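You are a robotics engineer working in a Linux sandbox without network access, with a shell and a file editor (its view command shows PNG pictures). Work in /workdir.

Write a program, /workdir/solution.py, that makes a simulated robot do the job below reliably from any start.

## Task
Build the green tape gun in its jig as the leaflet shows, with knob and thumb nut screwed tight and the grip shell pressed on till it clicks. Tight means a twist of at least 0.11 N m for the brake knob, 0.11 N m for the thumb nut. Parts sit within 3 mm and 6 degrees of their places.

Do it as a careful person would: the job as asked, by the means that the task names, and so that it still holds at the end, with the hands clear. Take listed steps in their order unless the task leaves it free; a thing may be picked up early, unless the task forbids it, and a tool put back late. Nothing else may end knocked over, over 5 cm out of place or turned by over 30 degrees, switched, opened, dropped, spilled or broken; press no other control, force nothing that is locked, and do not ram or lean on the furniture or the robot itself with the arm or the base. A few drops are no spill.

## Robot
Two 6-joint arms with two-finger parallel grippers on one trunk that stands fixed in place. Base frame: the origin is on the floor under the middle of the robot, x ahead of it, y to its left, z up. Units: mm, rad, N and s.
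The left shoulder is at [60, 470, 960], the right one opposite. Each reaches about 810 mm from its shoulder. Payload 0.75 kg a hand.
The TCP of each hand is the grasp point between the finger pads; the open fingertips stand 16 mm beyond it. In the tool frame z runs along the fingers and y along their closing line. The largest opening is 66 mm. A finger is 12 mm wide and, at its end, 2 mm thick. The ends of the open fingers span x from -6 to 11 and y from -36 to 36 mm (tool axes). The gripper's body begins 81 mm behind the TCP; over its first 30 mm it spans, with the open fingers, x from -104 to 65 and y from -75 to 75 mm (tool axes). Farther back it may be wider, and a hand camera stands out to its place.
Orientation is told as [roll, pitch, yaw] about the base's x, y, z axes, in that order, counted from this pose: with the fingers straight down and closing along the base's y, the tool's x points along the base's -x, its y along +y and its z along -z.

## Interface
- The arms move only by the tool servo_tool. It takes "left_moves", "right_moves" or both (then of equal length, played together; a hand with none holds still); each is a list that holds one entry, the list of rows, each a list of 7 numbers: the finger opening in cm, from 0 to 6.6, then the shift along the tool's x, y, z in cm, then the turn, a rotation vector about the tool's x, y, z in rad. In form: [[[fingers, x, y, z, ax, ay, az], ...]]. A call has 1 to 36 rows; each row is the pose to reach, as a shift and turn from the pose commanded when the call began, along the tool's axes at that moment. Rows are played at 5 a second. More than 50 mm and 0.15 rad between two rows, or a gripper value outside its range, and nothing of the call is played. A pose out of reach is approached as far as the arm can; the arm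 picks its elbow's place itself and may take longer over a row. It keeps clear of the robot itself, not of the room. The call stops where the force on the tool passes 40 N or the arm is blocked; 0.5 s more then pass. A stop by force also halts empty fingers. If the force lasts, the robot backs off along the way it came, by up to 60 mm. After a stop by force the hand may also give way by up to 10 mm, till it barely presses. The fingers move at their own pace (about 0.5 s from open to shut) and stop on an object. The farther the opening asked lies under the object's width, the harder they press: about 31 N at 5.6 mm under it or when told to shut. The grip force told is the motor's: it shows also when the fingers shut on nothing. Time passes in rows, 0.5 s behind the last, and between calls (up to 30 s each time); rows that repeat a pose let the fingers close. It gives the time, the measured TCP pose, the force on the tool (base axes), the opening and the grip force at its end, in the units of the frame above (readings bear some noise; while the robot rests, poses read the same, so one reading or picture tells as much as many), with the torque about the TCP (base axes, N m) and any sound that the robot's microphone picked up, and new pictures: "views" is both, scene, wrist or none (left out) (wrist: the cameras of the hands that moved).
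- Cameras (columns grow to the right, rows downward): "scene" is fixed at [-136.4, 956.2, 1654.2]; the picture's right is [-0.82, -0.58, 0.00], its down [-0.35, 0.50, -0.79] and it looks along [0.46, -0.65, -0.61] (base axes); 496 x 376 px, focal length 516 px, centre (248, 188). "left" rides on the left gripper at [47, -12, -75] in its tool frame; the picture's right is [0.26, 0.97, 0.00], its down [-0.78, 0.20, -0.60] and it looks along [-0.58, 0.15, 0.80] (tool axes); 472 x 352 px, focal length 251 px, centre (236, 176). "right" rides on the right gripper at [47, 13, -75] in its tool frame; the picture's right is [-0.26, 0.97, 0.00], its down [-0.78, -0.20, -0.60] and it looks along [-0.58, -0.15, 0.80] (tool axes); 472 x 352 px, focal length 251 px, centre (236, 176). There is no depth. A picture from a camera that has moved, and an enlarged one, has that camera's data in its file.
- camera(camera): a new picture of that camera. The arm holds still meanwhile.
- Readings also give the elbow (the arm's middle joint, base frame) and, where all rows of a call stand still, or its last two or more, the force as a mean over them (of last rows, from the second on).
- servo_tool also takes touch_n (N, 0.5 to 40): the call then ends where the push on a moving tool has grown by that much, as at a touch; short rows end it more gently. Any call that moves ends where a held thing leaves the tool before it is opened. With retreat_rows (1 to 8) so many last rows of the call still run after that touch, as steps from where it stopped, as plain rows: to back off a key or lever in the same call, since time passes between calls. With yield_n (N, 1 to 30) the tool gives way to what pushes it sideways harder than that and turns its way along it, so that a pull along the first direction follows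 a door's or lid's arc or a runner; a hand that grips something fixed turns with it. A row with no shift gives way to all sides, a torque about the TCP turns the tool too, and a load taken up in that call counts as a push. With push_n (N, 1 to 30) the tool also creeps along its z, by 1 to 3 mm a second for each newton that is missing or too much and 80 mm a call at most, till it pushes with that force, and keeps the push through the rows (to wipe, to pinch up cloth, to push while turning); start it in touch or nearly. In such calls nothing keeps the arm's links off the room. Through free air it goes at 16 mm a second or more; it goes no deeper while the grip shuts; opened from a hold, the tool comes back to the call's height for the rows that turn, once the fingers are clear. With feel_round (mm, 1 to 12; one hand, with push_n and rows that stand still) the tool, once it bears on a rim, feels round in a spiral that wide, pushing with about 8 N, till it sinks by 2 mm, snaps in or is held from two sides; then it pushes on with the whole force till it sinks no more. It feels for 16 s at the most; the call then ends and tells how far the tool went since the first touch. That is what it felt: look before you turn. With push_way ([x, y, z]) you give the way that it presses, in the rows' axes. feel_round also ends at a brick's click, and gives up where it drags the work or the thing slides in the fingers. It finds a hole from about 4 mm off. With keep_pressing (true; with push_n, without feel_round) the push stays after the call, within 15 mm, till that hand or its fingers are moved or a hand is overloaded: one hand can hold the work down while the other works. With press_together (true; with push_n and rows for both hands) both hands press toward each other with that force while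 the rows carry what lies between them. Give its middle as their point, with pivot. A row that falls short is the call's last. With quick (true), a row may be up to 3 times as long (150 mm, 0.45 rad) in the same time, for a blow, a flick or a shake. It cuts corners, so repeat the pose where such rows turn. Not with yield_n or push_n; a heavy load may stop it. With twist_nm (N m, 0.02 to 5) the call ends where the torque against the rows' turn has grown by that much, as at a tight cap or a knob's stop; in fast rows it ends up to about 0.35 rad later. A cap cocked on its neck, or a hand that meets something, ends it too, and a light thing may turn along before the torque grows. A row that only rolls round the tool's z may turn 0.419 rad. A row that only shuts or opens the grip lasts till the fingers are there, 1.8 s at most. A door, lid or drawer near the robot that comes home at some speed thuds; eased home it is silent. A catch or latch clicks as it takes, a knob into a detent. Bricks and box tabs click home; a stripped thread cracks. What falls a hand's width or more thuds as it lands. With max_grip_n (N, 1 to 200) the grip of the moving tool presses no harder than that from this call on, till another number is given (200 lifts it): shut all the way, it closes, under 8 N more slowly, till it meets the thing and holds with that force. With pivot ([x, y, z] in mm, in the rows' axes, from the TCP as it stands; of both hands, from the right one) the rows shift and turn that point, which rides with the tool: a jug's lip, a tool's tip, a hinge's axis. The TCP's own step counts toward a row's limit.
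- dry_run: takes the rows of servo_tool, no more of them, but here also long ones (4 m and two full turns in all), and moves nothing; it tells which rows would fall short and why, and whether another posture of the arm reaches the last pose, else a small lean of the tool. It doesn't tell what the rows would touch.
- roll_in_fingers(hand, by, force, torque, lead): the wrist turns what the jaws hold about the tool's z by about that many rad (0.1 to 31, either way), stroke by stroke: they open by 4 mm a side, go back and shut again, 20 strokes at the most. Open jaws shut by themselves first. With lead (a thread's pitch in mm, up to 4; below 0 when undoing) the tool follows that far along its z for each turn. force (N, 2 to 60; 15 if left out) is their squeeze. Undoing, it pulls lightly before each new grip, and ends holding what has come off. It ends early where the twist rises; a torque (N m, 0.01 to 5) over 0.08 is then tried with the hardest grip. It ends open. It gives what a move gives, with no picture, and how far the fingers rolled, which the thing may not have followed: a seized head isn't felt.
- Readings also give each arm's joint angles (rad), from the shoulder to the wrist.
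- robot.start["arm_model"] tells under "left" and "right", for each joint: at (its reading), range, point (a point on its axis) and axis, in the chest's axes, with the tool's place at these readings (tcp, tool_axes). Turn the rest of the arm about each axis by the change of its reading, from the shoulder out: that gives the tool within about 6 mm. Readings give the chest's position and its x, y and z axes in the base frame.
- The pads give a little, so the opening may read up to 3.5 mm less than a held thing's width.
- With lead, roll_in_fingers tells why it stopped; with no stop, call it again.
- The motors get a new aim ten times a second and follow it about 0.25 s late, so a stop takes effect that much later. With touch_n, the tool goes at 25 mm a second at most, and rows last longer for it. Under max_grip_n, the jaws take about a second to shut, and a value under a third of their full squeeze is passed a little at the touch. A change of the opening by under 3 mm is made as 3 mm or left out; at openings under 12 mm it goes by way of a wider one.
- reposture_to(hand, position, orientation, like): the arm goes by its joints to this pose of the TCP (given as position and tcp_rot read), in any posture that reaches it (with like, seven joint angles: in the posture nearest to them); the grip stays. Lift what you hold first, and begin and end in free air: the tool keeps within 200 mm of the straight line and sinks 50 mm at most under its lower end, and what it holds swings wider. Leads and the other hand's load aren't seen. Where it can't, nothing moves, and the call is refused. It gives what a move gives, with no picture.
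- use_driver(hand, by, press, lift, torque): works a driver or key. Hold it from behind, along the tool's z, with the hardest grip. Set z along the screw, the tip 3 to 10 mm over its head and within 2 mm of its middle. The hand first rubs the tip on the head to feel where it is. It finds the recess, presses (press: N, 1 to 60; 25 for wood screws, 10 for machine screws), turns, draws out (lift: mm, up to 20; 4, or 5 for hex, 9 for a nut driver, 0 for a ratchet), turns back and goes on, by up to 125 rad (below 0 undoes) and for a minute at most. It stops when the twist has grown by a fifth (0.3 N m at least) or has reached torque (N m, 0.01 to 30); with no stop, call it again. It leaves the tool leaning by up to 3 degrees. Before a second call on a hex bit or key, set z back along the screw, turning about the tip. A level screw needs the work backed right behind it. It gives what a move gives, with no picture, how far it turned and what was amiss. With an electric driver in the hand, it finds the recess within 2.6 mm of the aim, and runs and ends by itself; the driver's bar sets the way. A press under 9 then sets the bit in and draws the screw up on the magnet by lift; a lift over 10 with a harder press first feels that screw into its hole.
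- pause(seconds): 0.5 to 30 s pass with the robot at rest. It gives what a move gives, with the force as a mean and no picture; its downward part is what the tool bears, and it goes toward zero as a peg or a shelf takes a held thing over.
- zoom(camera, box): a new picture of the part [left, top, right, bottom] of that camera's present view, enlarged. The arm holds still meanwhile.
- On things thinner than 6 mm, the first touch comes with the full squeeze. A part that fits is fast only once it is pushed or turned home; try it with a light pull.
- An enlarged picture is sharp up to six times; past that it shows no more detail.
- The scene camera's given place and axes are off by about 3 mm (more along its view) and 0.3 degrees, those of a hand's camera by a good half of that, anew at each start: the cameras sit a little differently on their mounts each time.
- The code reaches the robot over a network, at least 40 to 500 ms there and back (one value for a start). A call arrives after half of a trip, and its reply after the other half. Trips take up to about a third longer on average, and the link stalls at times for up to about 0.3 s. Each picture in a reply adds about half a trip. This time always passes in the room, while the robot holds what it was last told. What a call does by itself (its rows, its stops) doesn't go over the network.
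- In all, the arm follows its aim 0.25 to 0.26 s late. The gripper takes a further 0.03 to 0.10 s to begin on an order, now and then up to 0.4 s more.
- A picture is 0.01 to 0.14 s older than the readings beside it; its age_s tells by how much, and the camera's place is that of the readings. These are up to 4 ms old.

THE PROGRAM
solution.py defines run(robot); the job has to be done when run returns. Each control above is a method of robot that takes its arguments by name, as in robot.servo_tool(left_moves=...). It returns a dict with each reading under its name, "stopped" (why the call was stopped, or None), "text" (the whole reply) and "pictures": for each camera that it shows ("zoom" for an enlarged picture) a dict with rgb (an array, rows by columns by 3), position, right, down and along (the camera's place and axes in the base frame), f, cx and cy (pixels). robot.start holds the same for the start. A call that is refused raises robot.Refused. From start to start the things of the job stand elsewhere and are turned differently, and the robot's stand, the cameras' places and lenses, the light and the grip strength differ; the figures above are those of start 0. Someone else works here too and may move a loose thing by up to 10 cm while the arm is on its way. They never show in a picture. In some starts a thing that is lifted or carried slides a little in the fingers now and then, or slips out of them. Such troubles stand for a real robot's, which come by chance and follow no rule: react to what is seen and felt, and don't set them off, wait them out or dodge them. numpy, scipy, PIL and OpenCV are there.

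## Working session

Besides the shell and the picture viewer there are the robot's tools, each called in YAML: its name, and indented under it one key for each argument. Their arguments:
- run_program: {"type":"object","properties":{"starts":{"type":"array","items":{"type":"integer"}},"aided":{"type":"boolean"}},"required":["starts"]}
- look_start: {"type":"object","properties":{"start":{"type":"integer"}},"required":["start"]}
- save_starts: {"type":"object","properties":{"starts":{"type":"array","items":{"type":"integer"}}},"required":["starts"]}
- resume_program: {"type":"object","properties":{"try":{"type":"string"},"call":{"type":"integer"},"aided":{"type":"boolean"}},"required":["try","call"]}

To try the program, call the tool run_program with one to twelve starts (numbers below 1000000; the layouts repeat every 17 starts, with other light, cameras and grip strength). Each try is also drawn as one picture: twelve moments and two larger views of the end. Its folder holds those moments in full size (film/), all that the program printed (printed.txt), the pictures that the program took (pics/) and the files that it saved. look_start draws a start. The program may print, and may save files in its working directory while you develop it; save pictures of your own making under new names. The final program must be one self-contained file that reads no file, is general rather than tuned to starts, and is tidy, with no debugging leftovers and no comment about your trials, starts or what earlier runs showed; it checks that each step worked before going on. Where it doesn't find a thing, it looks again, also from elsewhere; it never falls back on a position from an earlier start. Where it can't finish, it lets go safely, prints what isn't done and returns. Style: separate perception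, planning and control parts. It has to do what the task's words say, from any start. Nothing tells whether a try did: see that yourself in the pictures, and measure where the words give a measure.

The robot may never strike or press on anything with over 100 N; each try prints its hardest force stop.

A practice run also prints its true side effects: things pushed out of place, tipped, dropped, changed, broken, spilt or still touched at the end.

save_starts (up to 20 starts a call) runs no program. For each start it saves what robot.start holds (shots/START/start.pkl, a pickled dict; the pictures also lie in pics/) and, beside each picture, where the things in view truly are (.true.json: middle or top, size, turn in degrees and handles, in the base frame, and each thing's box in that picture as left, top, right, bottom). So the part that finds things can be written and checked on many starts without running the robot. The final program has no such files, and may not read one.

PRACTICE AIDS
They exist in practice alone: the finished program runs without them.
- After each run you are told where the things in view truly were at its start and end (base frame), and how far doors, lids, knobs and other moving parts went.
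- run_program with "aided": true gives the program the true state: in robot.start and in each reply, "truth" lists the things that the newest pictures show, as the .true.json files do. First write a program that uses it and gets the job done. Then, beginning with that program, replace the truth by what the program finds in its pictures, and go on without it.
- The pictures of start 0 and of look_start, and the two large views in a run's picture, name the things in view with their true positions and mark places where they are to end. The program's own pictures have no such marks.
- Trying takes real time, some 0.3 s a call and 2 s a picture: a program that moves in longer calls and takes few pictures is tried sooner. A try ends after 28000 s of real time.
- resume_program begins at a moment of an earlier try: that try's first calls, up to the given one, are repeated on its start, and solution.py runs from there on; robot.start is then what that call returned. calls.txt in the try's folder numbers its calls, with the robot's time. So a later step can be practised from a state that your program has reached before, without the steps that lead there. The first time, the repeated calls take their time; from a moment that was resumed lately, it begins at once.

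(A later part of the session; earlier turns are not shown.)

```bash
cd /workdir; cat src/50_planning.py
```

```text
# ======================================================================
# Planning: grasps, clearance, routes from hand to hand, ways and strokes
# ======================================================================

FINGERTIP = np.array([3.6, 0.0, 16.0])
WIDEST = 66.0
Grasp = namedtuple("Grasp", "pose width cost")
Option = namedtuple("Option", "cost side grasp pose opening")
Meeting = namedtuple("Meeting", "cost place taking")


def pinches(places, width, depths, pitches, turn=np.eye(3), sides=(0,), cost=0.0):
    """Grasps that close along the turned y axis, pitched about it, with the tips so deep past each place."""
    return [Grasp(rigid(turn, place) @ rigid(tool_rotation(side, pitch)) @ rigid(None, UP * depth - FINGERTIP), width,
                  cost + 0.3 * number + 0.12 * (max(depths) - depth))
            for number, place in enumerate(places) for depth in depths for pitch in pitches for side in sides]


def heights(*values):
    return [UP * value for value in values]


ABOVE, AROUND, BOTH = range(-60, 61, 10), range(-165, 181, 15), (0, 180)
GRASPS = {
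    "washer": pinches(heights(2), 34, [4], ABOVE),
    "hub": pinches(heights(55), 22, [7], ABOVE),
    "roll": pinches([(0, 44.5, 40)], 13, [7], ABOVE, sides=BOTH),
    "knob": pinches(heights(8), 29.5, [5, 2], AROUND),
    "guide": pinches(heights(41, 30), 14, [7, 3.5], AROUND),
    "rubber": pinches(heights(40, 30), 30, [7], AROUND),
    "wiper": pinches(heights(40, 30), 13.8, [6], AROUND, sides=BOTH)
    + pinches(heights(25.75), 51.5, [4, 1.5], AROUND, rot_x(90), BOTH, 1.0),
    "cheek": pinches([(x, 0, 3.5) for x in (0, 12, 24, 36)], 28, [5], ABOVE, sides=BOTH),
    "nut": pinches(heights(7.4), 24, [4.5, 2, 0], AROUND),
    "shell": pinches([(x, 0, 8) for x in (0, 16, -16, 32, -32, 44, -44)], 33, [4], range(-70, 71, 10), sides=BOTH),
}
# For parts that lie awkwardly.
SPARE_GRASPS = {
    "washer": pinches(heights(2), 34, [2, 1], ABOVE, cost=1.0) + pinches([(0, 0, 2)], 4, [-7], [0], rot_x(90), BOTH, 1.0),
    "hub": pinches([(0, 33.5, 42)], 3, [6], ABOVE, sides=BOTH, cost=1.0),
    "roll": pinches(heights(24), 48, [-34], [0], rot_x(90), BOTH, 1.0),
    "knob": pinches(heights(8), 16, [-2], [0], rot_x(90), BOTH, 1.0),
    "guide": pinches(heights(46, 35), 14, [4, 1.5], AROUND, cost=1.0)
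    + pinches(heights(25.75), 51.5, [3], [0], rot_x(90), BOTH, 1.0),
    "rubber": pinches(heights(45, 35), 30, [3], AROUND, cost=1.0)
    + pinches(heights(25.75), 51.5, [3], [0], rot_x(90), BOTH, 1.0),
    "wiper": pinches([(0, 4.5, z) for z in (25.75, 40, 11.5)], 13.8, [1.5], ABOVE, rot_z(90) @ rot_y(90), BOTH, 1.5),
    "cheek": pinches([(x, 0, 3.5) for x in (0, 24, 42)], 28, [2.5], ABOVE, sides=BOTH, cost=1.0)
    + pinches([(x, -8, 3.5) for x in (0, 24, -24)], 7, [6], ABOVE, rot_x(90), BOTH, 1.0),
    "nut": pinches(heights(6), 12, [-1], [0], rot_x(90), BOTH, 1.0),
    "shell": pinches([(x, 0, 8) for x in (0, 28, -28)], 33, [4, 1], AROUND, sides=BOTH, cost=1.0)
    + pinches([(x, 0, 7.1) for x in (0, 28, -28)], 14.2, [0], AROUND, rot_x(90), BOTH, 1.0),
}
# A light part that is pinched askew swings into line with the fingers.
SQUARE = np.eye(4)[None]
ASKEW = np.array([rigid(None, FINGERTIP) @ rigid(rot_x(tilt) @ rot_z(roll)) @ rigid(None, -FINGERTIP)
                  for tilt, roll in grid([-22, -11, 0, 11, 22], [-26, -13, 0, 13, 26])])
# Height of each part's underside where it meets its post, and how far above its seat it is let go.
ENTRY = dict(washer=78, hub=78, roll=78, knob=78, guide=61.5, rubber=74.4, wiper=61.5, cheek=74.4, nut=74.4, shell=33)
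RELEASE = dict(washer=7, roll=18, knob=6, nut=6)
THREADED = ("knob", "nut")
HOVER = 5.0


def poses_of(grasps):
    return np.array([grasp.pose for grasp in grasps])


def cost_of(option):
    return option.cost


def equivalents(part, pose, step=15):
    """The poses in which the part would look and work the same."""
    turns = spin(2, np.radians(np.arange(0, 360, step) if part.round else [0]))
    return (pose @ np.array(part.twins)[:, None] @ turns).reshape(-1, 4, 4)


def nearest_equivalent(part, pose, present):
    """Of the poses equivalent to the first, the one turned least from the present one."""
    turns = [pose @ twin for twin in part.twins]
    if part.round:
        turns = [rigid(rotation_between(present[:3, 2], turn[:3, 2]) @ present[:3, :3], turn[:3, 3]) for turn in turns]
    return min(turns, key=lambda turn: gap(turn, present)[1])


def centred(part, pose):
    return pose @ rigid(None, part.mesh.centre)


def mouth_of(part, pose):
    """The middle of the face that points down."""
    return apply(pose, UP * (0 if pose[2, 2] > 0 else part.height))


def tip_of(part):
    """Where the part meets its post."""
    return np.r_[part.seat[:2, 3], ENTRY[part.name]]


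def top_of(part):
    """A place on the seated part's top that is clear of its post."""
    return apply(part.seat, [0, 44.5 if part.name == "roll" else 0, part.height])


def is_on_post(part, seat, pose):
    seat = nearest_equivalent(part, seat, pose)
    mouth = mouth_of(part, pose)
    offset = mouth - mouth_of(part, seat)
    return np.linalg.norm(offset[:2]) < 3.5 and offset[2] > -4 and mouth[2] < ENTRY[part.name] - 1.9 and gap(seat, pose)[1] < 10


def screwed(pose, axis, degrees, step):
    """The hand's poses as it turns clockwise about the axis, bearing down a little and following the thread."""
    angles = eased(degrees / step) * degrees
    poses = axis @ spin(2, -np.radians(angles)) @ inverse(axis) @ pose
    return shifted(poses, -np.outer(angles / 360 + np.minimum(angles / 20, 1.0), UP))


def stands_in(part, grasp):
    """Whether the hand is above the part when that is upright."""
    return min((twin @ grasp.pose)[2, 2] for twin in part.twins) < -0.45


def hover_height(part):
    """How far above its seat a part is lined up."""
    return ENTRY[part.name] + HOVER - part.seat[2, 3]


def approach(poses):
    """The direction from which a hand comes down on a grasp."""
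    return unit(UP - poses[..., :3, 2])


@functools.lru_cache(maxsize=None)
def hand_mesh(opening):
    return Mesh(hand_solids(opening))


@functools.lru_cache(maxsize=None)
def hand_cloud(opening):
    """Points on a hand, with the room that each needs: little at the tips, more behind."""
    mesh = hand_mesh(opening)
    points = np.r_[mesh.corners, mesh.points, mesh.surface(2.5)[0]]
    margins = np.clip(1.4 + 0.06 * (FINGERTIP[2] - points[:, 2]), 1.4, 9.0)
    size = 2 ** np.round(np.log2(2 * margins))[:, None]
    kept = np.unique(np.c_[points // size, size], axis=0, return_index=True)[1]
    return points[kept], margins[kept]


class Obstacles:
    """Things to keep clear of, besides the floor that the table and the board make."""

    def __init__(self, clouds):
        self.tree = cKDTree(np.concatenate(clouds))

    def clearance(self, poses, cloud, floor=True):
        """For each pose, the least share of its margin that a point keeps clear (3 at most)."""
        points, margins = cloud
        places = poses[:, None, :3, 3] + points @ poses[:, :3, :3].transpose(0, 2, 1)
        shares = np.full(len(poses), 3.0)
        if floor:
            over = np.maximum((np.abs(places[..., :2]) - np.array(BOARD[:2]) / 2).max(-1), places[..., 2])
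            shares = np.minimum(shares, (np.minimum(over, places[..., 2] - TABLE_TOP) / margins).min(1))
        free = shares > 0.5
        for near, bound in ((margins < 4, 12.0), (margins >= 4, 27.0)):
            if near.any() and free.any():
                distances = self.tree.query(places[free][:, near], distance_upper_bound=bound)[0]
                shares[free] = np.minimum(shares[free], (distances / margins[near]).min(1))
                free = shares > 0.5
        return shares


def crowding(shares):
    """The cost of having only so much clearance."""
    return np.where(shares > 0.8, 2.0 / np.maximum(shares, 0.8) ** 2, np.inf)


class Planner:
    """Chooses which hand takes a part, how, and by what way it gets to its seat."""

    TURNS = Rotation.random(1500, 0).as_matrix()

    def __init__(self, calibration):
        self.calibration = calibration

    def strain(self, side, poses):
        """The cost of an arm's posture at each pose; infinite where out of reach."""
        joints = self.calibration.joints(side, poses)
        room = self.calibration.linkages[side].room(joints)
        cost = 0.1 / (np.maximum(room, 0) + 0.06) + 0.15 * joints[..., 3] ** 2 + 0.03 * joints[..., 5] ** 2
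        cost += 0.06 / (joints[..., 4] ** 2 + 0.015) + 0.2 / ((joints[..., 2] - Linkage.CRANK) ** 2 + 0.03)
        return np.where(room > 0.02, cost, np.inf)

    def best_options(self, side, grasps, poses, costs, obstacles, spares):
        """For each grasp (row of poses), the cheapest pose that is clear along its way out."""
        options = []
        for grasp, row, cost, way in zip(grasps, poses, costs, approach(poses)):
            some = np.argsort(cost)[:min(10, np.isfinite(cost).sum())]
            best = Option(np.inf, side, grasp, None, None)
            for number, spare in enumerate(spares if len(some) else ()):
                opening = int(min(grasp.width + spare, WIDEST))
                shares = obstacles.clearance(row[some], hand_cloud(opening))
                for i in np.argsort(cost[some] + crowding(shares))[:2]:
                    extra = grasp.cost + cost[some[i]] + 0.8 * number
                    if extra + crowding(shares[i]) < best.cost:
                        out = np.array([shifted(row[some[i]], way[some[i]] * mm) for mm in (8, 18, 32)])
                        total = extra + crowding(min(shares[i], obstacles.clearance(out, hand_cloud(opening)).min()))
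                        best = min(best, Option(total, side, grasp, row[some[i]], opening), key=cost_of)
            options.append(best)
        return options

    def effort(self, side, poses, rise):
        """The cost of coming down to each pose from so much higher up."""
        lean = np.degrees(np.arccos(np.clip(-poses[..., 2, 2], -1, 1)))
        costs = self.strain(side, poses) + 0.5 * self.strain(side, shifted(poses, UP * rise)) + (lean / 65) ** 2
        return np.where((lean > 72) | (np.abs(poses[..., 2, 1]) > 0.62), np.inf, costs)

    def picks(self, side, part, grasps, pose, obstacles, skews=SQUARE):
        """The best way to take the lying part with each of the grasps."""
        poses = equivalents(part, pose, 15 if len(skews) == 1 else 30) @ poses_of(grasps)[:, None]
        poses = (poses[:, :, None] @ skews).reshape(len(grasps), -1, 4, 4)
        askew = np.resize([gap(skew, SQUARE[0])[1] / 5 for skew in skews], poses.shape[1])
        return self.best_options(side, grasps, poses, self.effort(side, poses, 40) + askew, obstacles, (18, 10, 26))

    def seatings(self, side, part, grasps, obstacles):
        """The best way to put the part on its seat with each of the grasps."""
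        release = RELEASE.get(part.name, 0)
        poses = shifted(equivalents(part, part.seat, 10), UP * release) @ poses_of(grasps)[:, None]
        costs = 1.5 * self.effort(side, poses, hover_height(part) + 6 - release)
        return self.best_options(side, grasps, poses, costs, obstacles, (9,))

    @staticmethod
    def free_places(part, turns, obstacles):
        """Poses in which the part, turned in one of these ways, rests on the board with room around it."""
        points = part.mesh.cloud[::10]
        spots = grid(np.arange(-105, 50, 25), np.arange(-260, 261, 30), [0.5])
        places = np.array([rigid(turn, spot - UP * (part.mesh.corners @ turn[2]).min()) for turn in turns for spot in spots])
        places = places[[np.abs(apply(place, points)[:, 0]).max() < BOARD[0] / 2 - 5 for place in places]]
        return places[obstacles.clearance(places, (points, np.full(len(points), 9.0)), False) > 2.2]

    def lay_down(self, side, part, grasp, obstacles):
        """The easiest way to get a held part onto the board, whichever way up."""
        turns = [rot_z(heading) @ tool_rotation(0, lean) @ grasp.pose[:3, :3].T
                 for heading in range(0, 360, 45) for lean in (-30, 0, 30)]
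        poses = self.free_places(part, turns, obstacles) @ grasp.pose
        poses = shifted(poses, np.outer(np.maximum(3 - (poses @ np.r_[FINGERTIP, 1])[:, 2], 0), UP))[None]
        return self.best_options(side, [grasp], poses, self.effort(side, poses, 40), obstacles, (12,))[0]

    def set_downs(self, side, part, grasps, obstacles, seatings):
        """For each grasp, the best way to stand the part where a hand can take it straight to its seat."""
        places = self.free_places(part, [rot_z(yaw) for yaw in range(0, 360, 360 if part.round else 30)], obstacles)
        rests = np.array([equivalents(part, place, 20) for place in places])
        onward = [option.cost + self.effort(option.side, rests @ option.grasp.pose, 40).min(1)
                  for option in sorted(seatings, key=cost_of)[:12]]
        own = self.effort(side, rests[:, None] @ poses_of(grasps[::1 + len(grasps) // 12])[:, None], 40).min((1, 2))
        chosen = []
        for number in np.argsort(np.min(onward, 0) + own)[:16]:
            costs = [option.cost + self.picks(option.side, part, [option.grasp], places[number], obstacles)[0].cost
                     for option in sorted(seatings, key=cost_of)[:12]]
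            chosen.append((number, min(costs)))
        numbers, costs = map(list, zip(*chosen))
        poses = rests[numbers].reshape(-1, 4, 4) @ poses_of(grasps)[:, None]
        costs = self.effort(side, poses, 40) + np.repeat(costs, rests.shape[1])
        return self.best_options(side, grasps, poses, costs, obstacles, (12,))

    def handovers(self, part, giver, grasp, takings):
        """Meetings of the hands in which the other one gets one of the takings' grasps, best first."""
        taker = opposite(giver)
        holder = Obstacles([apply(grasp.pose, hand_mesh(int(grasp.width + 4)).cloud)])
        itself = Obstacles([part.mesh.cloud])
        pairs = []
        for option in sorted((o for o in takings if np.isfinite(o.cost)), key=cost_of)[:24]:
            opening = int(min(option.grasp.width + 14, WIDEST))
            poses = equivalents(part, np.eye(4), 30) @ option.grasp.pose
            shares = np.min([holder.clearance(poses @ rigid(None, -UP * back), hand_cloud(opening), False) for back in (0, 12)], 0)
            if itself.clearance(poses[:1], hand_cloud(opening), False)[0] > 0.8:
                pairs += [(option.cost + 2 * crowding(share) + 0.6 * (1 + pose[:3, 2] @ grasp.pose[:3, 2]) ** 2, option, pose, opening)
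                          for share, pose in zip(shares, poses) if share > 1.0]
        meetings = []
        for cost, option, pose, opening in sorted(pairs, key=lambda pair: pair[0])[:8]:
            strain, place = self.meeting_place(giver, taker, inverse(grasp.pose) @ pose)
            if np.isfinite(strain):
                meetings.append(Meeting(cost + strain, place, option._replace(pose=pose, opening=opening)))
        return sorted(meetings, key=cost_of)

    def meeting_place(self, giver, taker, relative):
        """The giver's pose over the board's near half at which both arms are most at ease."""
        middle = apply(self.calibration.base, [470, 0, 0])
        poses = np.tile(np.eye(4), (3, len(self.TURNS), 1, 1))
        poses[..., :3, :3] = self.TURNS
        poses[..., :3, 3] = np.array([[middle[0], middle[1] + y, 190] for y in (-70, 0, 70)])[:, None]
        poses = poses.reshape(-1, 4, 4)
        costs = 0.0
        for side, own in ((giver, poses), (taker, poses @ relative)):
            outward = own[:, 1, 2] * (1 if side == "left" else -1)
            costs = costs + 0.5 * (self.strain(side, own) + self.strain(side, own @ rigid(None, -UP * 50)))
            costs = costs + np.where((own[:, 2, 2] > 0.1) | (outward > -0.2), np.inf, 0.5 * own[:, 2, 2])
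        return costs.min(), poses[costs.argmin()]

    def route(self, part, pose, around, seat_around, shunned):
        """The pick from which the part gets to its seat most easily; None if no hand can take it."""
        usual, every = GRASPS[part.name], GRASPS[part.name] + SPARE_GRASPS[part.name]
        routes = []
        for grasps, skews in ((usual, SQUARE), (every, SQUARE), (every, ASKEW)):
            seatings = {side: self.seatings(side, part, grasps, seat_around) for side in SIDES}
            picks = [(pick.cost + shunned(pick), pick, seating) for side in SIDES for pick, seating
                     in zip(self.picks(side, part, grasps, pose, around, skews), seatings[side]) if np.isfinite(pick.cost)]
            routes += [(cost + min(seating.cost, 30 + 10 * (not stands_in(part, pick.grasp))), pick)
                       for cost, pick, seating in picks]
            for cost, pick, _ in sorted(picks, key=lambda entry: entry[0])[:8]:
                takings = seatings[opposite(pick.side)]
                if cost + min(takings, key=cost_of).cost + 4 < min(route[0] for route in routes):
                    routes += [(cost + meeting.cost + 3, pick) for meeting in self.handovers(part, pick.side, pick.grasp, takings)]
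            if routes and min(route[0] for route in routes) < (30 if grasps is usual else 60):
                break
        return min(routes, key=lambda route: route[0], default=(None, None))[1]

    def next_move(self, side, part, grasp, obstacles):
        """What to do with a held part: ("seat", "hand over" or "set down", how); None if nothing helps."""
        seating = self.seatings(side, part, [grasp], obstacles)[0]
        if np.isfinite(seating.cost):
            return "seat", seating
        other, every = opposite(side), GRASPS[part.name] + SPARE_GRASPS[part.name]
        seatings = {hand: self.seatings(hand, part, every, obstacles) for hand in SIDES}
        meetings = self.handovers(part, side, grasp, seatings[other])
        if meetings:
            return "hand over", meetings[0]
        onward = seatings[side] + seatings[other]
        setting = self.set_downs(side, part, [grasp], obstacles, onward)[0]
        if np.isfinite(setting.cost):
            return "set down", setting
        meetings = self.handovers(part, side, grasp, self.set_downs(other, part, every, obstacles, onward))
        return ("hand over", meetings[0]) if meetings else None

    def way(self, side, first, last, cloud, obstacles):
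        """Joints to pass through: the ends raised from the shoulder as little as keeps the hand clear."""
        ways = []
        for rise in (0.0, 0.06, 0.12, 0.2, 0.3, 0.42):
            ends = np.array([first, last])
            tops = self.calibration.tool(side, ends)[:, 2, 3]
            ends[:, 1] -= np.maximum(rise - (tops - tops.min()) / 650, 0)
            stops = [first, *ends, last]
            between = np.concatenate([np.linspace(a, b, 2 + int(np.abs(b - a).max() / 0.05)) for a, b in zip(stops, stops[1:])])
            poses = self.calibration.tool(side, between)
            shares = obstacles.clearance(poses, cloud)
            apart = np.minimum(*(np.linalg.norm(poses[:, :3, 3] - poses[end, :3, 3], axis=1) for end in (0, -1)))
            needed = np.minimum(0.8 * min(shares[0], shares[-1], 1.5) + apart / 40, 2.5)
            ways.append(((shares - needed).min(), stops))
            if ways[-1][0] >= 0:
                break
        return max(ways, key=lambda way: way[0])[1]

    def strokes(self, side, part, obstacles, bend):
        """Clockwise turns about a threaded part with the elbow bent so much: the hand's poses, 5 degrees apart."""
        cloud = hand_cloud(int(GRASPS[part.name][0].width + 12))
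        for grasp in pinches(heights(8), 0, [4], range(-60, 61, 5)):
            poses = part.seat @ spin(2, np.radians(np.arange(270, -271, -5))) @ grasp.pose
            joints = self.calibration.joints(side, poses)
            good = np.isfinite(self.strain(side, poses) + self.strain(side, shifted(poses, UP * 20)))
            good &= (joints[:, 2] > Linkage.CRANK + bend) & (np.abs(joints[:, 4]) > 0.22) & (np.abs(joints[:, 3]) < 1.5)
            good[1:] &= np.abs(np.diff(joints, axis=0)).max(1) < 0.3
            poses = poses[longest_run(good)]
            poses = poses[longest_run(obstacles.clearance(poses, cloud) > 1.1)] if len(poses) else poses
            spare = max(len(poses) - 29, 0)
            if len(poses):
                yield poses[spare // 2:len(poses) - (spare + 1) // 2]

    def stroke(self, part, obstacles):
        """The hand and the poses that turn a threaded part best, with a well bent elbow if that can be."""
        for bend, least in ((0.6, 14), (0.45, 11), (0.25, 4)):
            strokes = [(side, poses) for side in SIDES for poses in self.strokes(side, part, obstacles, bend) if len(poses) >= least]
            if strokes:
                return max(strokes, key=lambda stroke: len(stroke[1]) * (0.6 - 0.4 * stroke[1][0, 2, 2]))
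        return None, None

    def press(self, place, obstacles):
        """The best way to put the shut fingertips on a place."""
        options = []
        for side in SIDES:
            grasps = pinches([place], 0, [0], range(-55, 56, 5))
            poses = rigid(None, place) @ spin(2, np.radians(np.arange(0, 360, 10))) @ rigid(None, -place) @ poses_of(grasps)[:, None]
            costs = self.effort(side, poses, 20) - 4 * poses[..., 2, 2]
            options += self.best_options(side, grasps, shifted(poses, UP * 8), costs, obstacles, (0,))
        return min(options, key=cost_of)


def longest_run(flags):
    """The slice of the longest stretch of true flags."""
    changes = np.flatnonzero(np.diff(np.r_[0, flags, 0])).reshape(-1, 2)
    return slice(*max(changes, key=lambda run: run[1] - run[0], default=(0, 0)))
```

```bash
cd /workdir; cat src/60_control.py; cat dev/drive.py; cat tr.sh build.py
```

```text
# ======================================================================
# Control: soft arms, moved so that their readings arrive where they should
# ======================================================================


FULL_GRIP = 200


def eased(steps):
    """Shares of a move for about so many full steps, starting and ending gently."""
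    speeds = np.r_[0.4, np.ones(max(int(np.ceil(steps - 1.0)), 1)), 0.45, 0.15]
    return np.cumsum(speeds) / speeds.sum()


class Arm:
    """One arm and its gripper.  Poses are true ones, in the work frame."""

    SAG = np.array([0, 32, 32, 0, 0, 0]) / 1000
    FRICTION = np.array([1.7, 15, 8.5, 3, 3.5, 4]) / 1000
    STIFFNESS = np.array([75, 280, 250, 70, 70, 70])

    def __init__(self, robot, side, calibration):
        self.robot, self.side, self.calibration = robot, side, calibration
        self.linkage = calibration.linkages[side]
        self.clicks = 0
        self.note(robot.start)
        self.aim = self.goal = self.joints
        self.sense, self.trim = np.zeros((2, 6))
        self.unsure = True
        self.error = np.eye(4)
        self.opening = WIDEST
        self.part = self.held = self.span = None

    def note(self, reply):
        turn = Rotation.from_euler("xyz", reply[self.side + "_tcp_rot"]).as_matrix() @ TOOL_DOWN
        rough = np.array(reply[self.side + "_joint angles"])[Linkage.MOVING]
        joints = self.linkage.solve(rigid(turn, reply[self.side + "_position"]), rough)
        self.joints = joints if np.abs(joints - rough).max() < 0.03 else rough
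        self.width = reply[self.side + "_grip_width"]
        self.force = np.array(reply[self.side + "_contact_force"])
        self.torque = np.array(reply[self.side + "_wrist_torque"])
        self.reply = reply
        self.clicks += "click" in reply.get("text", "")

    def pose_at(self, joints):
        return self.calibration.tool(self.side, joints) @ self.error

    @property
    def pose(self):
        return self.pose_at(self.joints)

    def seen_at(self, pose):
        self.error = inverse(self.calibration.tool(self.side, self.joints)) @ pose

    def readings_for(self, poses, near=None):
        return self.calibration.joints(self.side, poses @ inverse(self.error), near)

    def jump(self, joints):
        """Go by the robot's own joint move, which also tells exactly what the arm aims at."""
        aim = joints - self.SAG * self.linkage.loads(joints)
        pose = self.linkage.forward(aim)
        self.unsure = False
        self.note(self.robot.reposture_to(
            hand=self.side, position=pose[:3, 3].tolist(), like=np.insert(aim, 2, 0).tolist(),
            orientation=Rotation.from_matrix(pose[:3, :3] @ TOOL_DOWN).as_euler("xyz").tolist()))
        self.aim, self.goal = aim, self.joints
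        self.sense, self.trim = np.zeros((2, 6))

    def subdivided(self, aims):
        """The aims, with more put in wherever a step is longer than a row may be."""
        rows = [self.aim]
        for aim in aims:
            mm, degrees = gap(*self.linkage.forward(np.array([rows[-1], aim])))
            rows.extend(np.linspace(rows[-1], aim, 2 + int(max(mm / 42, degrees / 7.5, np.abs(aim - rows[-1]).max() / 0.2)))[1:])
        return np.array(rows[1:])

    def play(self, aims, **options):
        """Send the aims as rows; returns why the robot stopped early, if it did."""
        aims = self.subdivided(aims)
        while len(aims):
            moves = inverse(self.linkage.forward(self.aim)) @ self.linkage.forward(aims[:36])
            turns = Rotation.from_matrix(moves[:, :3, :3]).as_rotvec()
            count = np.r_[np.linalg.norm(turns, axis=1) > 2.6, True].argmax()
            rows = np.c_[np.full(len(moves), self.opening), moves[:, :3, 3]] / 10
            self.note(self.robot.servo_tool(**{self.side + "_moves": [np.c_[rows, turns][:count].tolist()]}, **options))
            if self.reply["stopped"]:
                self.aim = self.goal = self.joints
                self.unsure = True
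                return self.reply["stopped"]
            self.aim, aims = aims[count - 1], aims[count:]
        return None

    def follow(self, path, fade=False, **options):
        """Lead the readings along the path, allowing for gravity and friction."""
        if self.unsure:
            self.jump(self.joints)
        aims = []
        for joints, share in zip(path, np.linspace(1, 0, len(path) + 1)[1:]):
            self.sense = np.clip(self.sense + (joints - self.goal) / 0.003, -1, 1)
            self.goal = joints
            aims.append(joints - self.SAG * self.linkage.loads(joints) + self.FRICTION * self.sense
                        + self.trim * (share if fade else 1))
        self.trim = self.trim * (not fade)
        return self.play(aims, **options)

    def sweep(self, stops, speed=30.0):
        """Move by the joints through the stops, at most speed mm to a row."""
        fine = np.concatenate([np.linspace(a, b, 12) for a, b in zip(stops, stops[1:])])
        poses = self.linkage.forward(fine)
        steps = [max(mm, 6 * degrees, 300 * np.abs(turn).max()) / speed + 1e-6
                 for (mm, degrees), turn in zip(map(gap, poses, poses[1:]), np.diff(fine, axis=0))]
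        along = np.r_[0, np.cumsum(steps)]
        return self.follow(np.array([np.interp(eased(along[-1]) * along[-1], along, angles) for angles in fine.T]).T, True)

    def pass_through(self, poses, **options):
        """Move through the poses, as far as they are within reach."""
        path = [self.goal]
        for pose in poses:
            joints = self.readings_for(pose, path[-1])
            if self.linkage.room(joints) < -0.05:
                break
            path.append(joints)
        return self.follow(path[1:], **options) if len(path) > 1 else "out of reach"

    def glide(self, pose, speed=10.0, **options):
        """Move along the straight line to the pose."""
        first = self.pose_at(self.goal)
        mm, degrees = gap(first, pose)
        return self.pass_through([blend(first, pose, share) for share in eased(max(mm, 4 * degrees) / speed)], **options)

    def shift(self, offset, speed=8.0):
        return self.glide(shifted(self.pose_at(self.goal), offset), speed)

    def miss(self, pose):
        return pose[:3, 3] - self.pose[:3, 3]

    def settle(self, pose, way, tolerance):
        """Come to the pose from the given way, and again with a corrected aim until it is met."""
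        stopped = self.glide(pose)
        for _ in range(3):
            miss = self.miss(pose)
            if stopped or np.linalg.norm(miss - 0.7 * (miss @ way) * way) < tolerance:
                break
            joints = self.goal
            self.trim = self.trim + np.clip(0.5 * (joints - self.joints), -0.01, 0.01)
            out = np.nan_to_num(self.readings_for(shifted(pose, 14 * way), joints) - joints)
            back = np.where(out < 0, -1, 1) * np.clip(np.abs(out), [0.007, 0.016, 0.016, 0.014, 0.014, 0.014], 0.05)
            stopped = self.follow([joints + back * share for share in (0.6, 1, 1, 0.65, 0.3, 0.08, 0)])
        return stopped

    def relax(self):
        """Aim at where the arm is, so that it neither presses nor creeps."""
        self.goal, self.sense = self.joints, np.zeros(6)
        self.follow([self.goal])

    def give(self, force):
        """How far the joints give under a force that pushes the fingertips up."""
        tips = self.linkage.forward(self.joints + np.r_[np.zeros((1, 6)), 1e-3 * np.eye(6)]) @ np.r_[FINGERTIP, 1]
        return force * (tips[1:, 2] - tips[0, 2]) / self.STIFFNESS

    def lean(self):
        """The level direction in which a part skids when the hand is merely lowered onto something."""
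        moved = self.pose_at(self.joints + self.give(1.0)) - self.pose
        return unit((moved @ np.r_[FINGERTIP, 1])[:3] * [1, 1, 0])

    def bear(self, force):
        """Press straight down on what is under the hand with about so many newtons."""
        return self.follow(np.linspace(self.goal, self.joints - self.give(force), 5)[[1, 2, 3, 4, 4]])

    def feel_for_hole(self):
        self.play([self.aim] * 6, push_n=6, push_way=(-self.pose[2, :3]).tolist(), feel_round=4)
        self.goal, self.unsure = self.joints, True

    def open_to(self, opening):
        self.opening = float(np.clip(opening, 0, WIDEST))
        for _ in range(3):
            self.play([self.aim], max_grip_n=FULL_GRIP)
            if self.width > self.opening - 4:
                break

    def squeeze(self, force):
        """Shut the fingers until they press with the force."""
        self.opening = 0.0
        for _ in range(4):
            self.play([self.aim], max_grip_n=force)
            if self.reply[self.side + "_finger_force"] > 0.7 * min(force, 22):
                break
import sys,os,time,pickle,builtins
sys.path.insert(0,'/workdir/dev')
from data import *
from harness import Logged
import sol
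np.set_printoptions(precision=1,suppress=True,linewidth=220)
OUT=open('trace.txt','a')
def log(*a): print(*a,file=OUT,flush=True)
def both(*a): print(*a,flush=True); log('!!',*a)
sol.print=both
class Dev(Job):
    count=0
    def truth(s,part):
        t=s.robot.truth.get(NAMES[part.name]); b=s.robot.truth.get('tape gun board')
        return None if t is None or b is None else ((np.array(t['centre'])-[*b['centre'][:2],754]).astype(int).tolist(),t['tilt'],int(t['yaw']))
    def trace(s,what,part,*a):
        head=f"[{len(s.robot.log)} {s.robot.last['clock']:.0f}s] {what} {part.name if part else ''}"
        if a and isinstance(a[0],list) and isinstance(a[0][0],Shot):
            shots,pose,support=a[:3]; Dev.count+=1; b=Placed(pose,None,part.mesh,part.name)
            for i,sh in enumerate(shots): overlay(sh,[b]+s.scene.fixed,s.scene.others(part.name)+sh.blockers,g=.7).save(f'v{Dev.count:03d}{"ab"[i%2]}_{what}_{part.name}.jpg',quality=88)
            arm=[x for x in s.arms.values() if x.part is part]
            pickle.dump(dict(name=part.name,what=what,pose=pose,truth=s.truth(part),hand=arm[0].pose if arm else None,shots=[dict(rgb=np.round(np.exp(sh.log)-18).astype('uint8'),f=sh.f,cx=sh.middle[0]+.5,cy=sh.middle[1]+.5,free=np.packbits(sh.free),wood=sh.wood) for sh in shots],camera=shots[0].camera.pose,expected=shots[0].camera.expected,others={b.name:b.pose for b in s.scene.others(part.name)}),open(f'v{Dev.count:03d}.pkl','wb'))
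            log(head,f'v{Dev.count} sup {support:.2f} sc {a[3]:.1f}',apply(pose,part.mesh.centre),f'tilt {angle_between(pose[:3,2],UP):.0f}',s.truth(part) or '','cam',np.round(gap(shots[0].camera.pose,shots[0].camera.expected),1),
                  *( ['in',apply(arm[0].held,part.mesh.centre),'w',arm[0].width] if arm else []),*a[4:])
        else:
            log(head,*[(x*[1,1,1,57.3,57.3,57.3] if isinstance(x,np.ndarray) and x.shape==(6,) else round(float(x),1) if isinstance(x,float) else x[:70] if isinstance(x,str) else x) for x in a if x is not None])
    def checkpoint(s,name):
        r=s.robot; objs=[s,s.eyes,*s.arms.values()]
        for o in objs: o.robot=None
        for a in s.arms.values(): a.reply={k:v for k,v in a.reply.items() if k!='pictures'}
        pickle.dump((s,r.truth,len(r.log),Dev.count),open(f'cp_{name}.pkl','wb'))
        for o in objs: o.robot=r
        log('== checkpoint',name,'call',len(r.log),f'cpu {time.process_time():.0f}')
    def fit(s,part):
        s.checkpoint(part.name)
        if s.only and part.name not in s.only: return False
        return super().fit(part)
    def step(s,part):
        s.steps=getattr(s,'steps',0)+1
        if s.steps>s.limit: raise KeyboardInterrupt
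        return super().step(part)
def resume(robot,path):
    s,truth,n,Dev.count=pickle.load(open(path,'rb')); r=Logged(robot); r.truth={**truth,**r.truth}; r.log=[None]*n
    if 'clock' not in r.last: r.last=s.arms['left'].reply
    for o in [s,s.eyes,*s.arms.values()]: o.robot=r
    for a in s.arms.values():
        a.clicks=0
        if a.part: a.part=PARTS[a.part.name]
    return s
def go(robot,run=None,first='washer',only=None,limit=12):
    """the job, from a checkpoint if given"""
    job=resume(robot,f'/workdir/runs/{run}/cp_{first}.pkl') if run else Dev(Logged(robot))
    job.only,job.limit=only,limit; left=list(PARTS)[list(PARTS).index(first):]
    try:
        if not run: job.get_bearings()
        while left:
            job.steps=0
            if not job.fit(PARTS[left[0]]): break
            left.pop(0)
        job.stand_back()
    except KeyboardInterrupt: pass
    both('LEFT',left,f'calls {len(job.robot.log)} cpu {time.process_time():.0f}')
    return job
#!/bin/bash
# tr.sh run [from-pattern] [lines] [exclude]
f=$(ls -d /workdir/runs/$1* | head -1)/trace.txt
sed -n "/${2:-.}/,\$p" $f | grep -v "${4:-stroke\|turned\|found}" | cut -c1-${W:-170} | head -${3:-60}
import glob,sys
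def code(): return ''.join(open(f).read().rstrip()+'\n\n\n' for f in sorted(glob.glob('/workdir/src/*.py'))).rstrip()+'\n'
if __name__=='__main__':
    open(sys.argv[1] if len(sys.argv)>1 else '/workdir/dev/sol.py','w').write(code())
```

```bash
cd /workdir; cat src/80_job.py
```

```text
# ======================================================================
# The job: every step is checked, and a failed one is taken up afresh
# ======================================================================

# Base-frame views for the left arm (x, y, z, heading, lean); the right arm mirrors them.
PARK = (330, 430, 1020, 0, 0)
SURVEY = np.array([(330, 430, 990, -70, 5), (500, 430, 1010, -70, 5), (410, 320, 1050, -10, -20),
                   (480, 220, 980, 50, 0), (340, 130, 1000, -30, -10), (440, 170, 1010, -55, 0)])
SURVEY_SHIFTS = [(0, 0, 0, 0, 0), (-45, -35, -20, 25, 0), (20, 50, -15, -20, 12)]
SEARCH_ORDER = ("roll", "hub", "shell", "cheek", "wiper", "rubber", "knob", "washer", "nut", "guide")
SQUEEZE = dict(washer=8, hub=25, roll=30, knob=20, guide=20, rubber=20, wiper=22, cheek=28, nut=20, shell=28)
STEPS_PER_PART = 30
TIGHT = 0.3


class Setback(Exception):
    """A step did not work out."""


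def expect(condition, complaint):
    if not condition:
        raise Setback(complaint)


def expect_done(stopped):
    expect(not stopped, f"the arm was stopped ({stopped})")


class Job:
    def __init__(self, robot):
        self.robot = robot
        self.calibration = Calibration(robot.start)
        self.scene = Scene()
        self.eyes = Eyes(robot, self.calibration, self.scene)
        self.planner = Planner(self.calibration)
        self.arms = {side: Arm(robot, side, self.calibration) for side in SIDES}
        self.searches = 0
        self.failed_picks = []

    def trace(self, *what):
        pass

    # ---- getting about

    def other(self, arm):
        return self.arms[opposite(arm.side)]

    @staticmethod
    def posture(arm, view):
        x, y, z, heading, lean = view
        sign = 1 if arm.side == "left" else -1
        return arm.linkage.solve(rigid(tool_rotation(sign * heading, lean), [x, sign * y, z]))

    def obstacles(self, without=None):
        return Obstacles(self.scene.clouds(without))

    @staticmethod
    def hand_body(arm):
        return Placed(arm.pose, None, hand_mesh(int(round(arm.width))), "hand")

    def travel(self, arm, joints):
        """Move to the joints by a way that is clear of the things and of the other hand."""
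        expect(arm.linkage.room(joints) > -0.05, "the place is out of reach")
        points, margins = hand_cloud(int(max(arm.width, arm.opening)))
        if arm.part:
            load = apply(arm.held, arm.part.mesh.cloud[::12])
            points, margins = np.r_[points, load], np.r_[margins, np.full(len(load), 6.0)]
        other = self.other(arm)
        clouds = self.scene.clouds() + [apply(other.pose, self.hand_body(other).mesh.cloud)]
        if other.part:
            clouds.append(apply(other.pose @ other.held, other.part.mesh.cloud))
        way = self.planner.way(arm.side, arm.goal, joints, (points, margins), Obstacles(clouds))
        expect_done(arm.sweep(way, 22 if arm.part else 32))

    def come_over(self, arm, pose, offset):
        """Travel to the offset from the pose, or to as much of it as is within reach."""
        self.park(self.other(arm))
        choices = arm.readings_for(np.array([shifted(pose, share * offset) for share in (1, 0.8, 0.6, 0.4)]))
        self.travel(arm, choices[np.argmax(arm.linkage.room(choices) > 0)])

    def park(self, arm):
        joints = self.posture(arm, PARK)
        if np.abs(joints - arm.goal).max() > 0.1:
            self.travel(arm, joints)

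    # ---- finding things

    def tour(self, shift, move):
        """Pictures of the table from both hands: (side, picture, joints, opening)."""
        views = []
        for arm in self.arms.values():
            for view in SURVEY + shift:
                move(arm, self.posture(arm, view))
                views.append((arm.side, self.eyes.picture(arm.side), arm.joints, arm.width))
            move(arm, self.posture(arm, PARK))
        return views

    def get_bearings(self):
        """Look the table over: where the board, the cameras, the hands and the parts truly are."""
        for arm in self.arms.values():
            arm.jump(self.posture(arm, PARK))
        for shift in SURVEY_SHIFTS:
            views = self.tour(shift, lambda arm, joints: arm.sweep([arm.goal, joints], 36))
            shots = self.eyes.orient(views)
            if shots:
                self.scene.note_surroundings(shots)
                for name in SEARCH_ORDER:
                    self.note_part(PARTS[name], shots)
                self.scene.note_clutter(shots)
                return
        raise Setback("the board with the jig was not found")

    def note_part(self, part, shots):
        body = find_part(part, shots, self.scene.others(part.name))
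        if body is not None:
            self.scene.put(part, body.pose)
            self.trace("found", part, apply(body.pose, part.mesh.centre))

    def search(self, part):
        """Look for a lost part, from other places each time."""
        for arm in self.arms.values():
            arm.opening = WIDEST
            self.park(arm)
        shift = SURVEY_SHIFTS[self.searches % len(SURVEY_SHIFTS)]
        self.searches += 1
        self.note_part(part, self.eyes.placed_shots(self.tour(shift, self.travel)))
        expect(part.name in self.scene.bodies, "not found")

    def see_lying(self, arm, part):
        """Measure a loose part from close by; it counts as lost if it is not there."""
        pose = self.scene.bodies.pop(part.name).pose
        shots = self.eyes.look(arm, apply(pose, part.mesh.centre), part.mesh.radius + 10,
                               [Placed(pose, None, part.mesh, part.name)])
        match = measure_lying(part, pose, shots, self.scene.others())
        self.trace("lying", part, shots, *match)
        expect(is_sure(match), "not where it was")
        self.scene.put(part, match.pose)
        return match.pose

    def see_held(self, arm, focus=None):
        """Measure how the part lies in the hand; returns its pose."""
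        part = arm.part
        self.check_hold(arm)
        body = Placed(arm.pose @ arm.held, None, part.mesh, part.name)
        centre = apply(body.pose, part.mesh.centre)
        focus = centre if focus is None else (centre + focus) / 2
        shots = self.eyes.look(arm, focus, part.mesh.radius + np.linalg.norm(focus - centre) + 6, [body])
        match = measure_held(part, arm.pose, arm.held, shots, self.scene.others())
        arm.held = inverse(arm.pose) @ match.pose
        self.trace("held", part, shots, *match)
        return match.pose

    # ---- taking and passing on

    def check_hold(self, arm):
        if arm.width < 0.5 * arm.span:
            arm.part = None
            raise Setback("slipped out of the fingers")

    def shut_on(self, arm, part, pose, grasp):
        """Grip the part; the fingers open again unless they find it as wide as it should be."""
        opening = arm.opening
        arm.relax()
        arm.squeeze(SQUEEZE[part.name])
        self.trace("shut", part, arm.width, grasp.width)
        if not 0.7 * grasp.width - 1 < arm.width < grasp.width + 7:
            arm.open_to(opening)
            return False
        arm.part, arm.held, arm.span = part, inverse(arm.pose) @ pose, grasp.width
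        return True

    def shunned(self, pick):
        """The extra cost of a pick that is like one that has failed."""
        return sum(6.0 for pose in self.failed_picks if np.less(gap(pose, pick.pose), (12, 20)).all())

    def pick(self, part):
        planned = self.scene.bodies[part.name].pose
        pick = self.planner.route(part, planned, self.obstacles(), self.obstacles(part.name), self.shunned)
        if pick is None:
            del self.scene.bodies[part.name]
            raise Setback("no hand can take it as it seems to lie")
        arm, way = self.arms[pick.side], approach(pick.pose)
        arm.opening = pick.opening
        self.come_over(arm, pick.pose, 40 * way)
        pose = self.see_lying(arm, part)
        pose = nearest_equivalent(part, pose, planned)
        if np.greater(gap(centred(part, pose), centred(part, planned)), (6, 9)).any():
            return
        target = pose @ inverse(planned) @ pick.pose
        self.failed_picks.append(target)
        stopped = arm.settle(shifted(target, 14 * way), way, 1.6) or arm.glide(target, 6)
        self.trace("at grasp", part, arm.side, arm.miss(target))
        if stopped or not self.shut_on(arm, part, pose, pick.grasp):
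            arm.shift(40 * way)
            raise Setback("the fingers missed it")
        self.failed_picks.pop()
        del self.scene.bodies[part.name]
        arm.shift(UP * (max(40, ENTRY[part.name] + 12 - pose[2, 3]) if is_on_post(part, self.scene.seat(part), pose) else 40))
        self.see_held(arm)

    def pass_on(self, arm):
        """Bring the held part one step nearer to its seat."""
        self.check_hold(arm)
        move = self.planner.next_move(arm.side, arm.part, Grasp(inverse(arm.held), arm.width, 0), self.obstacles())
        self.trace("move", arm.part, arm.side, move and move[0])
        if move is None:
            return self.lay_aside(arm)
        {"seat": self.seat, "hand over": self.hand_over, "set down": self.set_down}[move[0]](arm, move[1])

    def hand_over(self, giver, meeting):
        part, taker, taking = giver.part, self.other(giver), meeting.taking
        self.park(taker)
        self.travel(giver, giver.readings_for(meeting.place))
        giver.relax()
        self.check_hold(giver)
        expected = giver.pose @ giver.held
        taker.opening = taking.opening
        self.travel(taker, taker.readings_for(expected @ taking.pose @ rigid(None, -UP * 45)))
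        blockers = [self.hand_body(giver), Placed(expected, None, part.mesh, part.name)]
        shots = self.eyes.look(taker, apply(expected, part.mesh.centre), part.mesh.radius + 12, blockers)
        match = measure_offered(part, expected, blockers[0], shots, self.scene.others())
        self.trace("offered", part, shots, *match)
        pose = nearest_equivalent(part, match.pose, expected)
        target, back = pose @ taking.pose, -(pose @ taking.pose)[:3, 2]
        taken = is_sure(match) and not taker.settle(shifted(target, 22 * back), back, 1.6) and not taker.glide(target, 6)
        self.trace("at grasp", part, taker.side, taker.miss(target))
        if not (taken and self.shut_on(taker, part, pose, taking.grasp)):
            taker.glide(shifted(target, 50 * back))
            self.park(taker)
            giver.open_to(0)
            self.see_held(giver)
            raise Setback("the other hand could not take it over")
        giver.part = None
        giver.open_to(giver.width + 14)
        giver.shift(-50 * giver.pose[:3, 2])
        self.park(giver)
        self.see_held(taker)

    def let_go(self, arm, spare=10):
        """Open the fingers and draw them back."""
        part, pose = arm.part, arm.pose @ arm.held
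        arm.relax()
        arm.open_to(arm.width + spare)
        arm.part = None
        self.scene.put(part, pose)
        arm.shift(42 * approach(arm.pose))

    def set_down(self, arm, option):
        place = option.pose @ arm.held
        self.come_over(arm, option.pose, UP * 30)
        self.see_held(arm)
        arm.glide(nearest_equivalent(arm.part, place, arm.pose @ arm.held) @ inverse(arm.held), 5)
        self.let_go(arm)

    def lay_aside(self, arm):
        """Lay the part on a free spot of the board, in whatever way the hand can."""
        part = arm.part
        option = self.planner.lay_down(arm.side, part, Grasp(inverse(arm.held), arm.width, 0), self.obstacles())
        expect(np.isfinite(option.cost), "no place to lay it down")
        self.come_over(arm, option.pose, UP * 30)
        arm.glide(option.pose, 5)
        self.let_go(arm)

    # ---- seating

    def line_up(self, arm):
        """Hold the part over its post, a shade against the way it would skid; returns the seat, turned as the part is."""
        part = arm.part
        for _ in range(3):
            pose = self.see_held(arm, tip_of(part))
            seat = nearest_equivalent(part, self.scene.seat(part), pose)
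            above = shifted(seat, UP * hover_height(part) - 0.5 * arm.lean())
            miss, tilt = np.linalg.norm((mouth_of(part, above) - mouth_of(part, pose))[:2]), gap(seat, pose)[1]
            self.trace("line up", part, mouth_of(part, above) - mouth_of(part, pose), tilt)
            expect(miss < 25 and tilt < 25, "it has shifted in the fingers")
            expect_done(arm.settle(above @ inverse(arm.held), UP, 0.8))
            if miss < 2.5 and tilt < 2:
                break
        return seat

    def lower(self, arm, seat, enough):
        """Lower the part to the pose; if it stays above the height that is enough, press until it sinks."""
        def sunk():
            return mouth_of(arm.part, arm.pose @ arm.held)[2] < enough

        arm.glide(seat @ inverse(arm.held), 4)
        for force in (0, 3, 6, 9):
            if force:
                arm.bear(force)
            self.trace("lower", arm.part, force, mouth_of(arm.part, arm.pose @ arm.held) - mouth_of(arm.part, seat), arm.force)
            if sunk() and not force:
                return True
            if sunk() or force in (0, 9):
                arm.relax()
            if sunk():
                return True
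        return False

    def seat(self, arm, option):
        """Slip the part over its post, see that it went on, lower it and let go."""
        part = arm.part
        release, hover = RELEASE.get(part.name, 0), hover_height(part)
        self.come_over(arm, shifted(option.pose, UP * (hover - release)), UP * 18)
        expect_done(arm.glide(shifted(option.pose, UP * (hover - release)), 6))
        seat = self.line_up(arm)
        height = max(hover - HOVER - 5, release)
        self.lower(arm, shifted(seat, UP * height - 0.5 * arm.lean()), ENTRY[part.name] - 2.3)
        if not is_on_post(part, seat, self.see_held(arm, tip_of(part))):
            arm.feel_for_hole()
            if not is_on_post(part, seat, self.see_held(arm, tip_of(part))):
                arm.shift(UP * 16)
                raise Setback("it did not go onto its post")
        seat = nearest_equivalent(part, self.scene.seat(part), seat)
        while height > release:
            height = max(height - 9, release)
            if not self.lower(arm, shifted(seat, UP * height), part.seat[2, 3] + height + 3.5):
                break
        self.let_go(arm)
        self.scene.put(part, shifted(seat, UP * (release if part.name in THREADED else 0)))

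    def see_seated(self, part):
        """Look at the part on its post; returns how high above its seat it is."""
        arm = min(self.arms.values(), key=lambda arm: gap(arm.pose, part.seat)[0])
        if gap(arm.pose, part.seat)[0] > 160:
            option = self.planner.press(top_of(part), self.obstacles(part.name))
            arm = self.arms[option.side]
            self.come_over(arm, option.pose, 45 * approach(option.pose))
        arm.open_to(WIDEST)
        pose = self.scene.bodies.pop(part.name).pose
        shots = self.eyes.look(arm, apply(pose, part.mesh.centre), part.mesh.radius + 12, [Placed(pose, None, part.mesh, part.name)])
        seat = nearest_equivalent(part, self.scene.seat(part), pose)
        match = measure_seated(part, seat, shots, self.scene.others())
        self.trace("seated", part, shots, *match)
        expect(is_sure(match), "not seen on its post")
        self.scene.put(part, match.pose)
        expect(is_on_post(part, seat, match.pose), "it is not on its post")
        return (centred(part, match.pose) - centred(part, seat))[2, 3]

    # ---- making fast

    def screw(self, part):
        """Turn the part down its thread stroke by stroke, until it twice withstands the full twist."""
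        side, poses = self.planner.stroke(part, self.obstacles(part.name))
        expect(side, "no hand can turn it")
        arm, opening = self.arms[side], GRASPS[part.name][0].width + 12
        height = (centred(part, self.scene.bodies[part.name].pose) - centred(part, part.seat))[2, 3]
        arm.opening = opening
        self.come_over(arm, shifted(poses[len(poses) // 2], UP * height), UP * 30)
        self.eyes.look(arm, top_of(part), 40)
        poses = self.scene.frame.pose @ poses
        arm.glide(shifted(poses[len(poses) // 2], UP * height))
        arm.pass_through(shifted(poses[len(poses) // 2::-2], UP * height))
        turned, stops, firm = 0.0, 0, False
        while stops < 2:
            expect(turned < 10 * 360, "it does not come tight")
            start = shifted(poses[0], UP * max(height - turned / 360, 0))
            expect_done(arm.settle(start, UP, 2.0))
            arm.relax()
            arm.squeeze(FULL_GRIP if firm else 10)
            if abs(arm.width - GRASPS[part.name][0].width) > 4:
                arm.open_to(opening)
                arm.shift(UP * 30)
                raise Setback("the fingers missed it")
            first = arm.pose
            self.trace("stroke", part, arm.miss(start), firm, turned)
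            stopped = arm.pass_through(screwed(first, self.scene.seat(part), 5 * (len(poses) - 1), 3 if firm else 6),
                                       twist_nm=TIGHT if firm else 0.09)
            angle = gap(first, arm.pose)[1]
            self.trace("turned", part, angle, arm.force, stopped)
            turned += angle
            stops = stops + 1 if stopped and firm and "torque" in stopped and (angle < 12 or not stops) else 0
            firm = bool(stopped) or turned > 360 * (height - 1)
            arm.open_to(opening)
            if stops < 2:
                arm.pass_through(shifted(poses[int(angle / 5)::-2], UP * max(height - turned / 360, 0)))
        self.scene.put(part, self.scene.seat(part))
        arm.glide(shifted(poses[len(poses) // 2], UP * 10))
        arm.shift(35 * approach(arm.pose))

    def push_down(self, part, place, forces):
        """Press on a place of the part with the shut fingertips."""
        option = self.planner.press(place, self.obstacles(part.name))
        expect(np.isfinite(option.cost), "no hand can press on it")
        arm = self.arms[option.side]
        arm.opening = 0
        self.come_over(arm, option.pose, UP * 20)
        expect_done(arm.settle(option.pose, UP, 1.5))
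        arm.shift(-UP * 10, 4)
        arm.relax()
        clicks = arm.clicks
        self.trace("touch", part, apply(arm.pose, FINGERTIP) - place, arm.force)
        for force in forces:
            stopped = arm.bear(force)
            self.trace("pushed", part, force, apply(arm.pose, FINGERTIP) - place, arm.force)
            if stopped or arm.clicks > clicks:
                break
        arm.relax()
        arm.glide(shifted(option.pose, 30 * approach(option.pose)))
        return arm.clicks > clicks

    def finish(self, part):
        """Bring a part that is on its post all the way home; True once it is seen there."""
        height = self.see_seated(part)
        if part.name in THREADED:
            self.screw(part)
            height = self.see_seated(part)
        elif part.name == "shell":
            for x in (0, 34, -34):
                self.push_down(part, apply(self.scene.seat(part), [x, 0, part.height + max(height, 0)]), range(4, 34, 4))
            height = self.see_seated(part)
        elif height > 2.5:
            self.push_down(part, top_of(part) + UP * height, (3, 6))
            height = self.see_seated(part)
        return height < 2.5

    # ---- the whole

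    def step(self, part):
        """Do what comes next for the part; True when it is fitted."""
        holders = [arm for arm in self.arms.values() if arm.part]
        if holders:
            self.pass_on(holders[0])
        elif part.name not in self.scene.bodies:
            self.search(part)
        elif is_on_post(part, self.scene.seat(part), self.scene.bodies[part.name].pose):
            return self.finish(part)
        else:
            self.pick(part)
        return False

    def fit(self, part):
        for _ in range(STEPS_PER_PART):
            try:
                if self.step(part):
                    return True
            except (Setback, self.robot.Refused) as trouble:
                print(f"{part.name}: {trouble}")
        return False

    def stand_back(self):
        """Lay down whatever is held and take both hands clear."""
        for arm in self.arms.values():
            for action in (self.lay_aside, self.park) if arm.part else (self.park,):
                try:
                    action(arm)
                except (Setback, self.robot.Refused) as trouble:
                    print(f"{arm.side} hand: {trouble}")


def run(robot):
    job, left = Job(robot), list(PARTS)
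    try:
        job.get_bearings()
        while left and job.fit(PARTS[left[0]]):
            left.pop(0)
    except (Setback, robot.Refused) as trouble:
        print(trouble)
    job.stand_back()
    print("Not done: " + ", ".join(left) if left else "The tape gun is built.")
```

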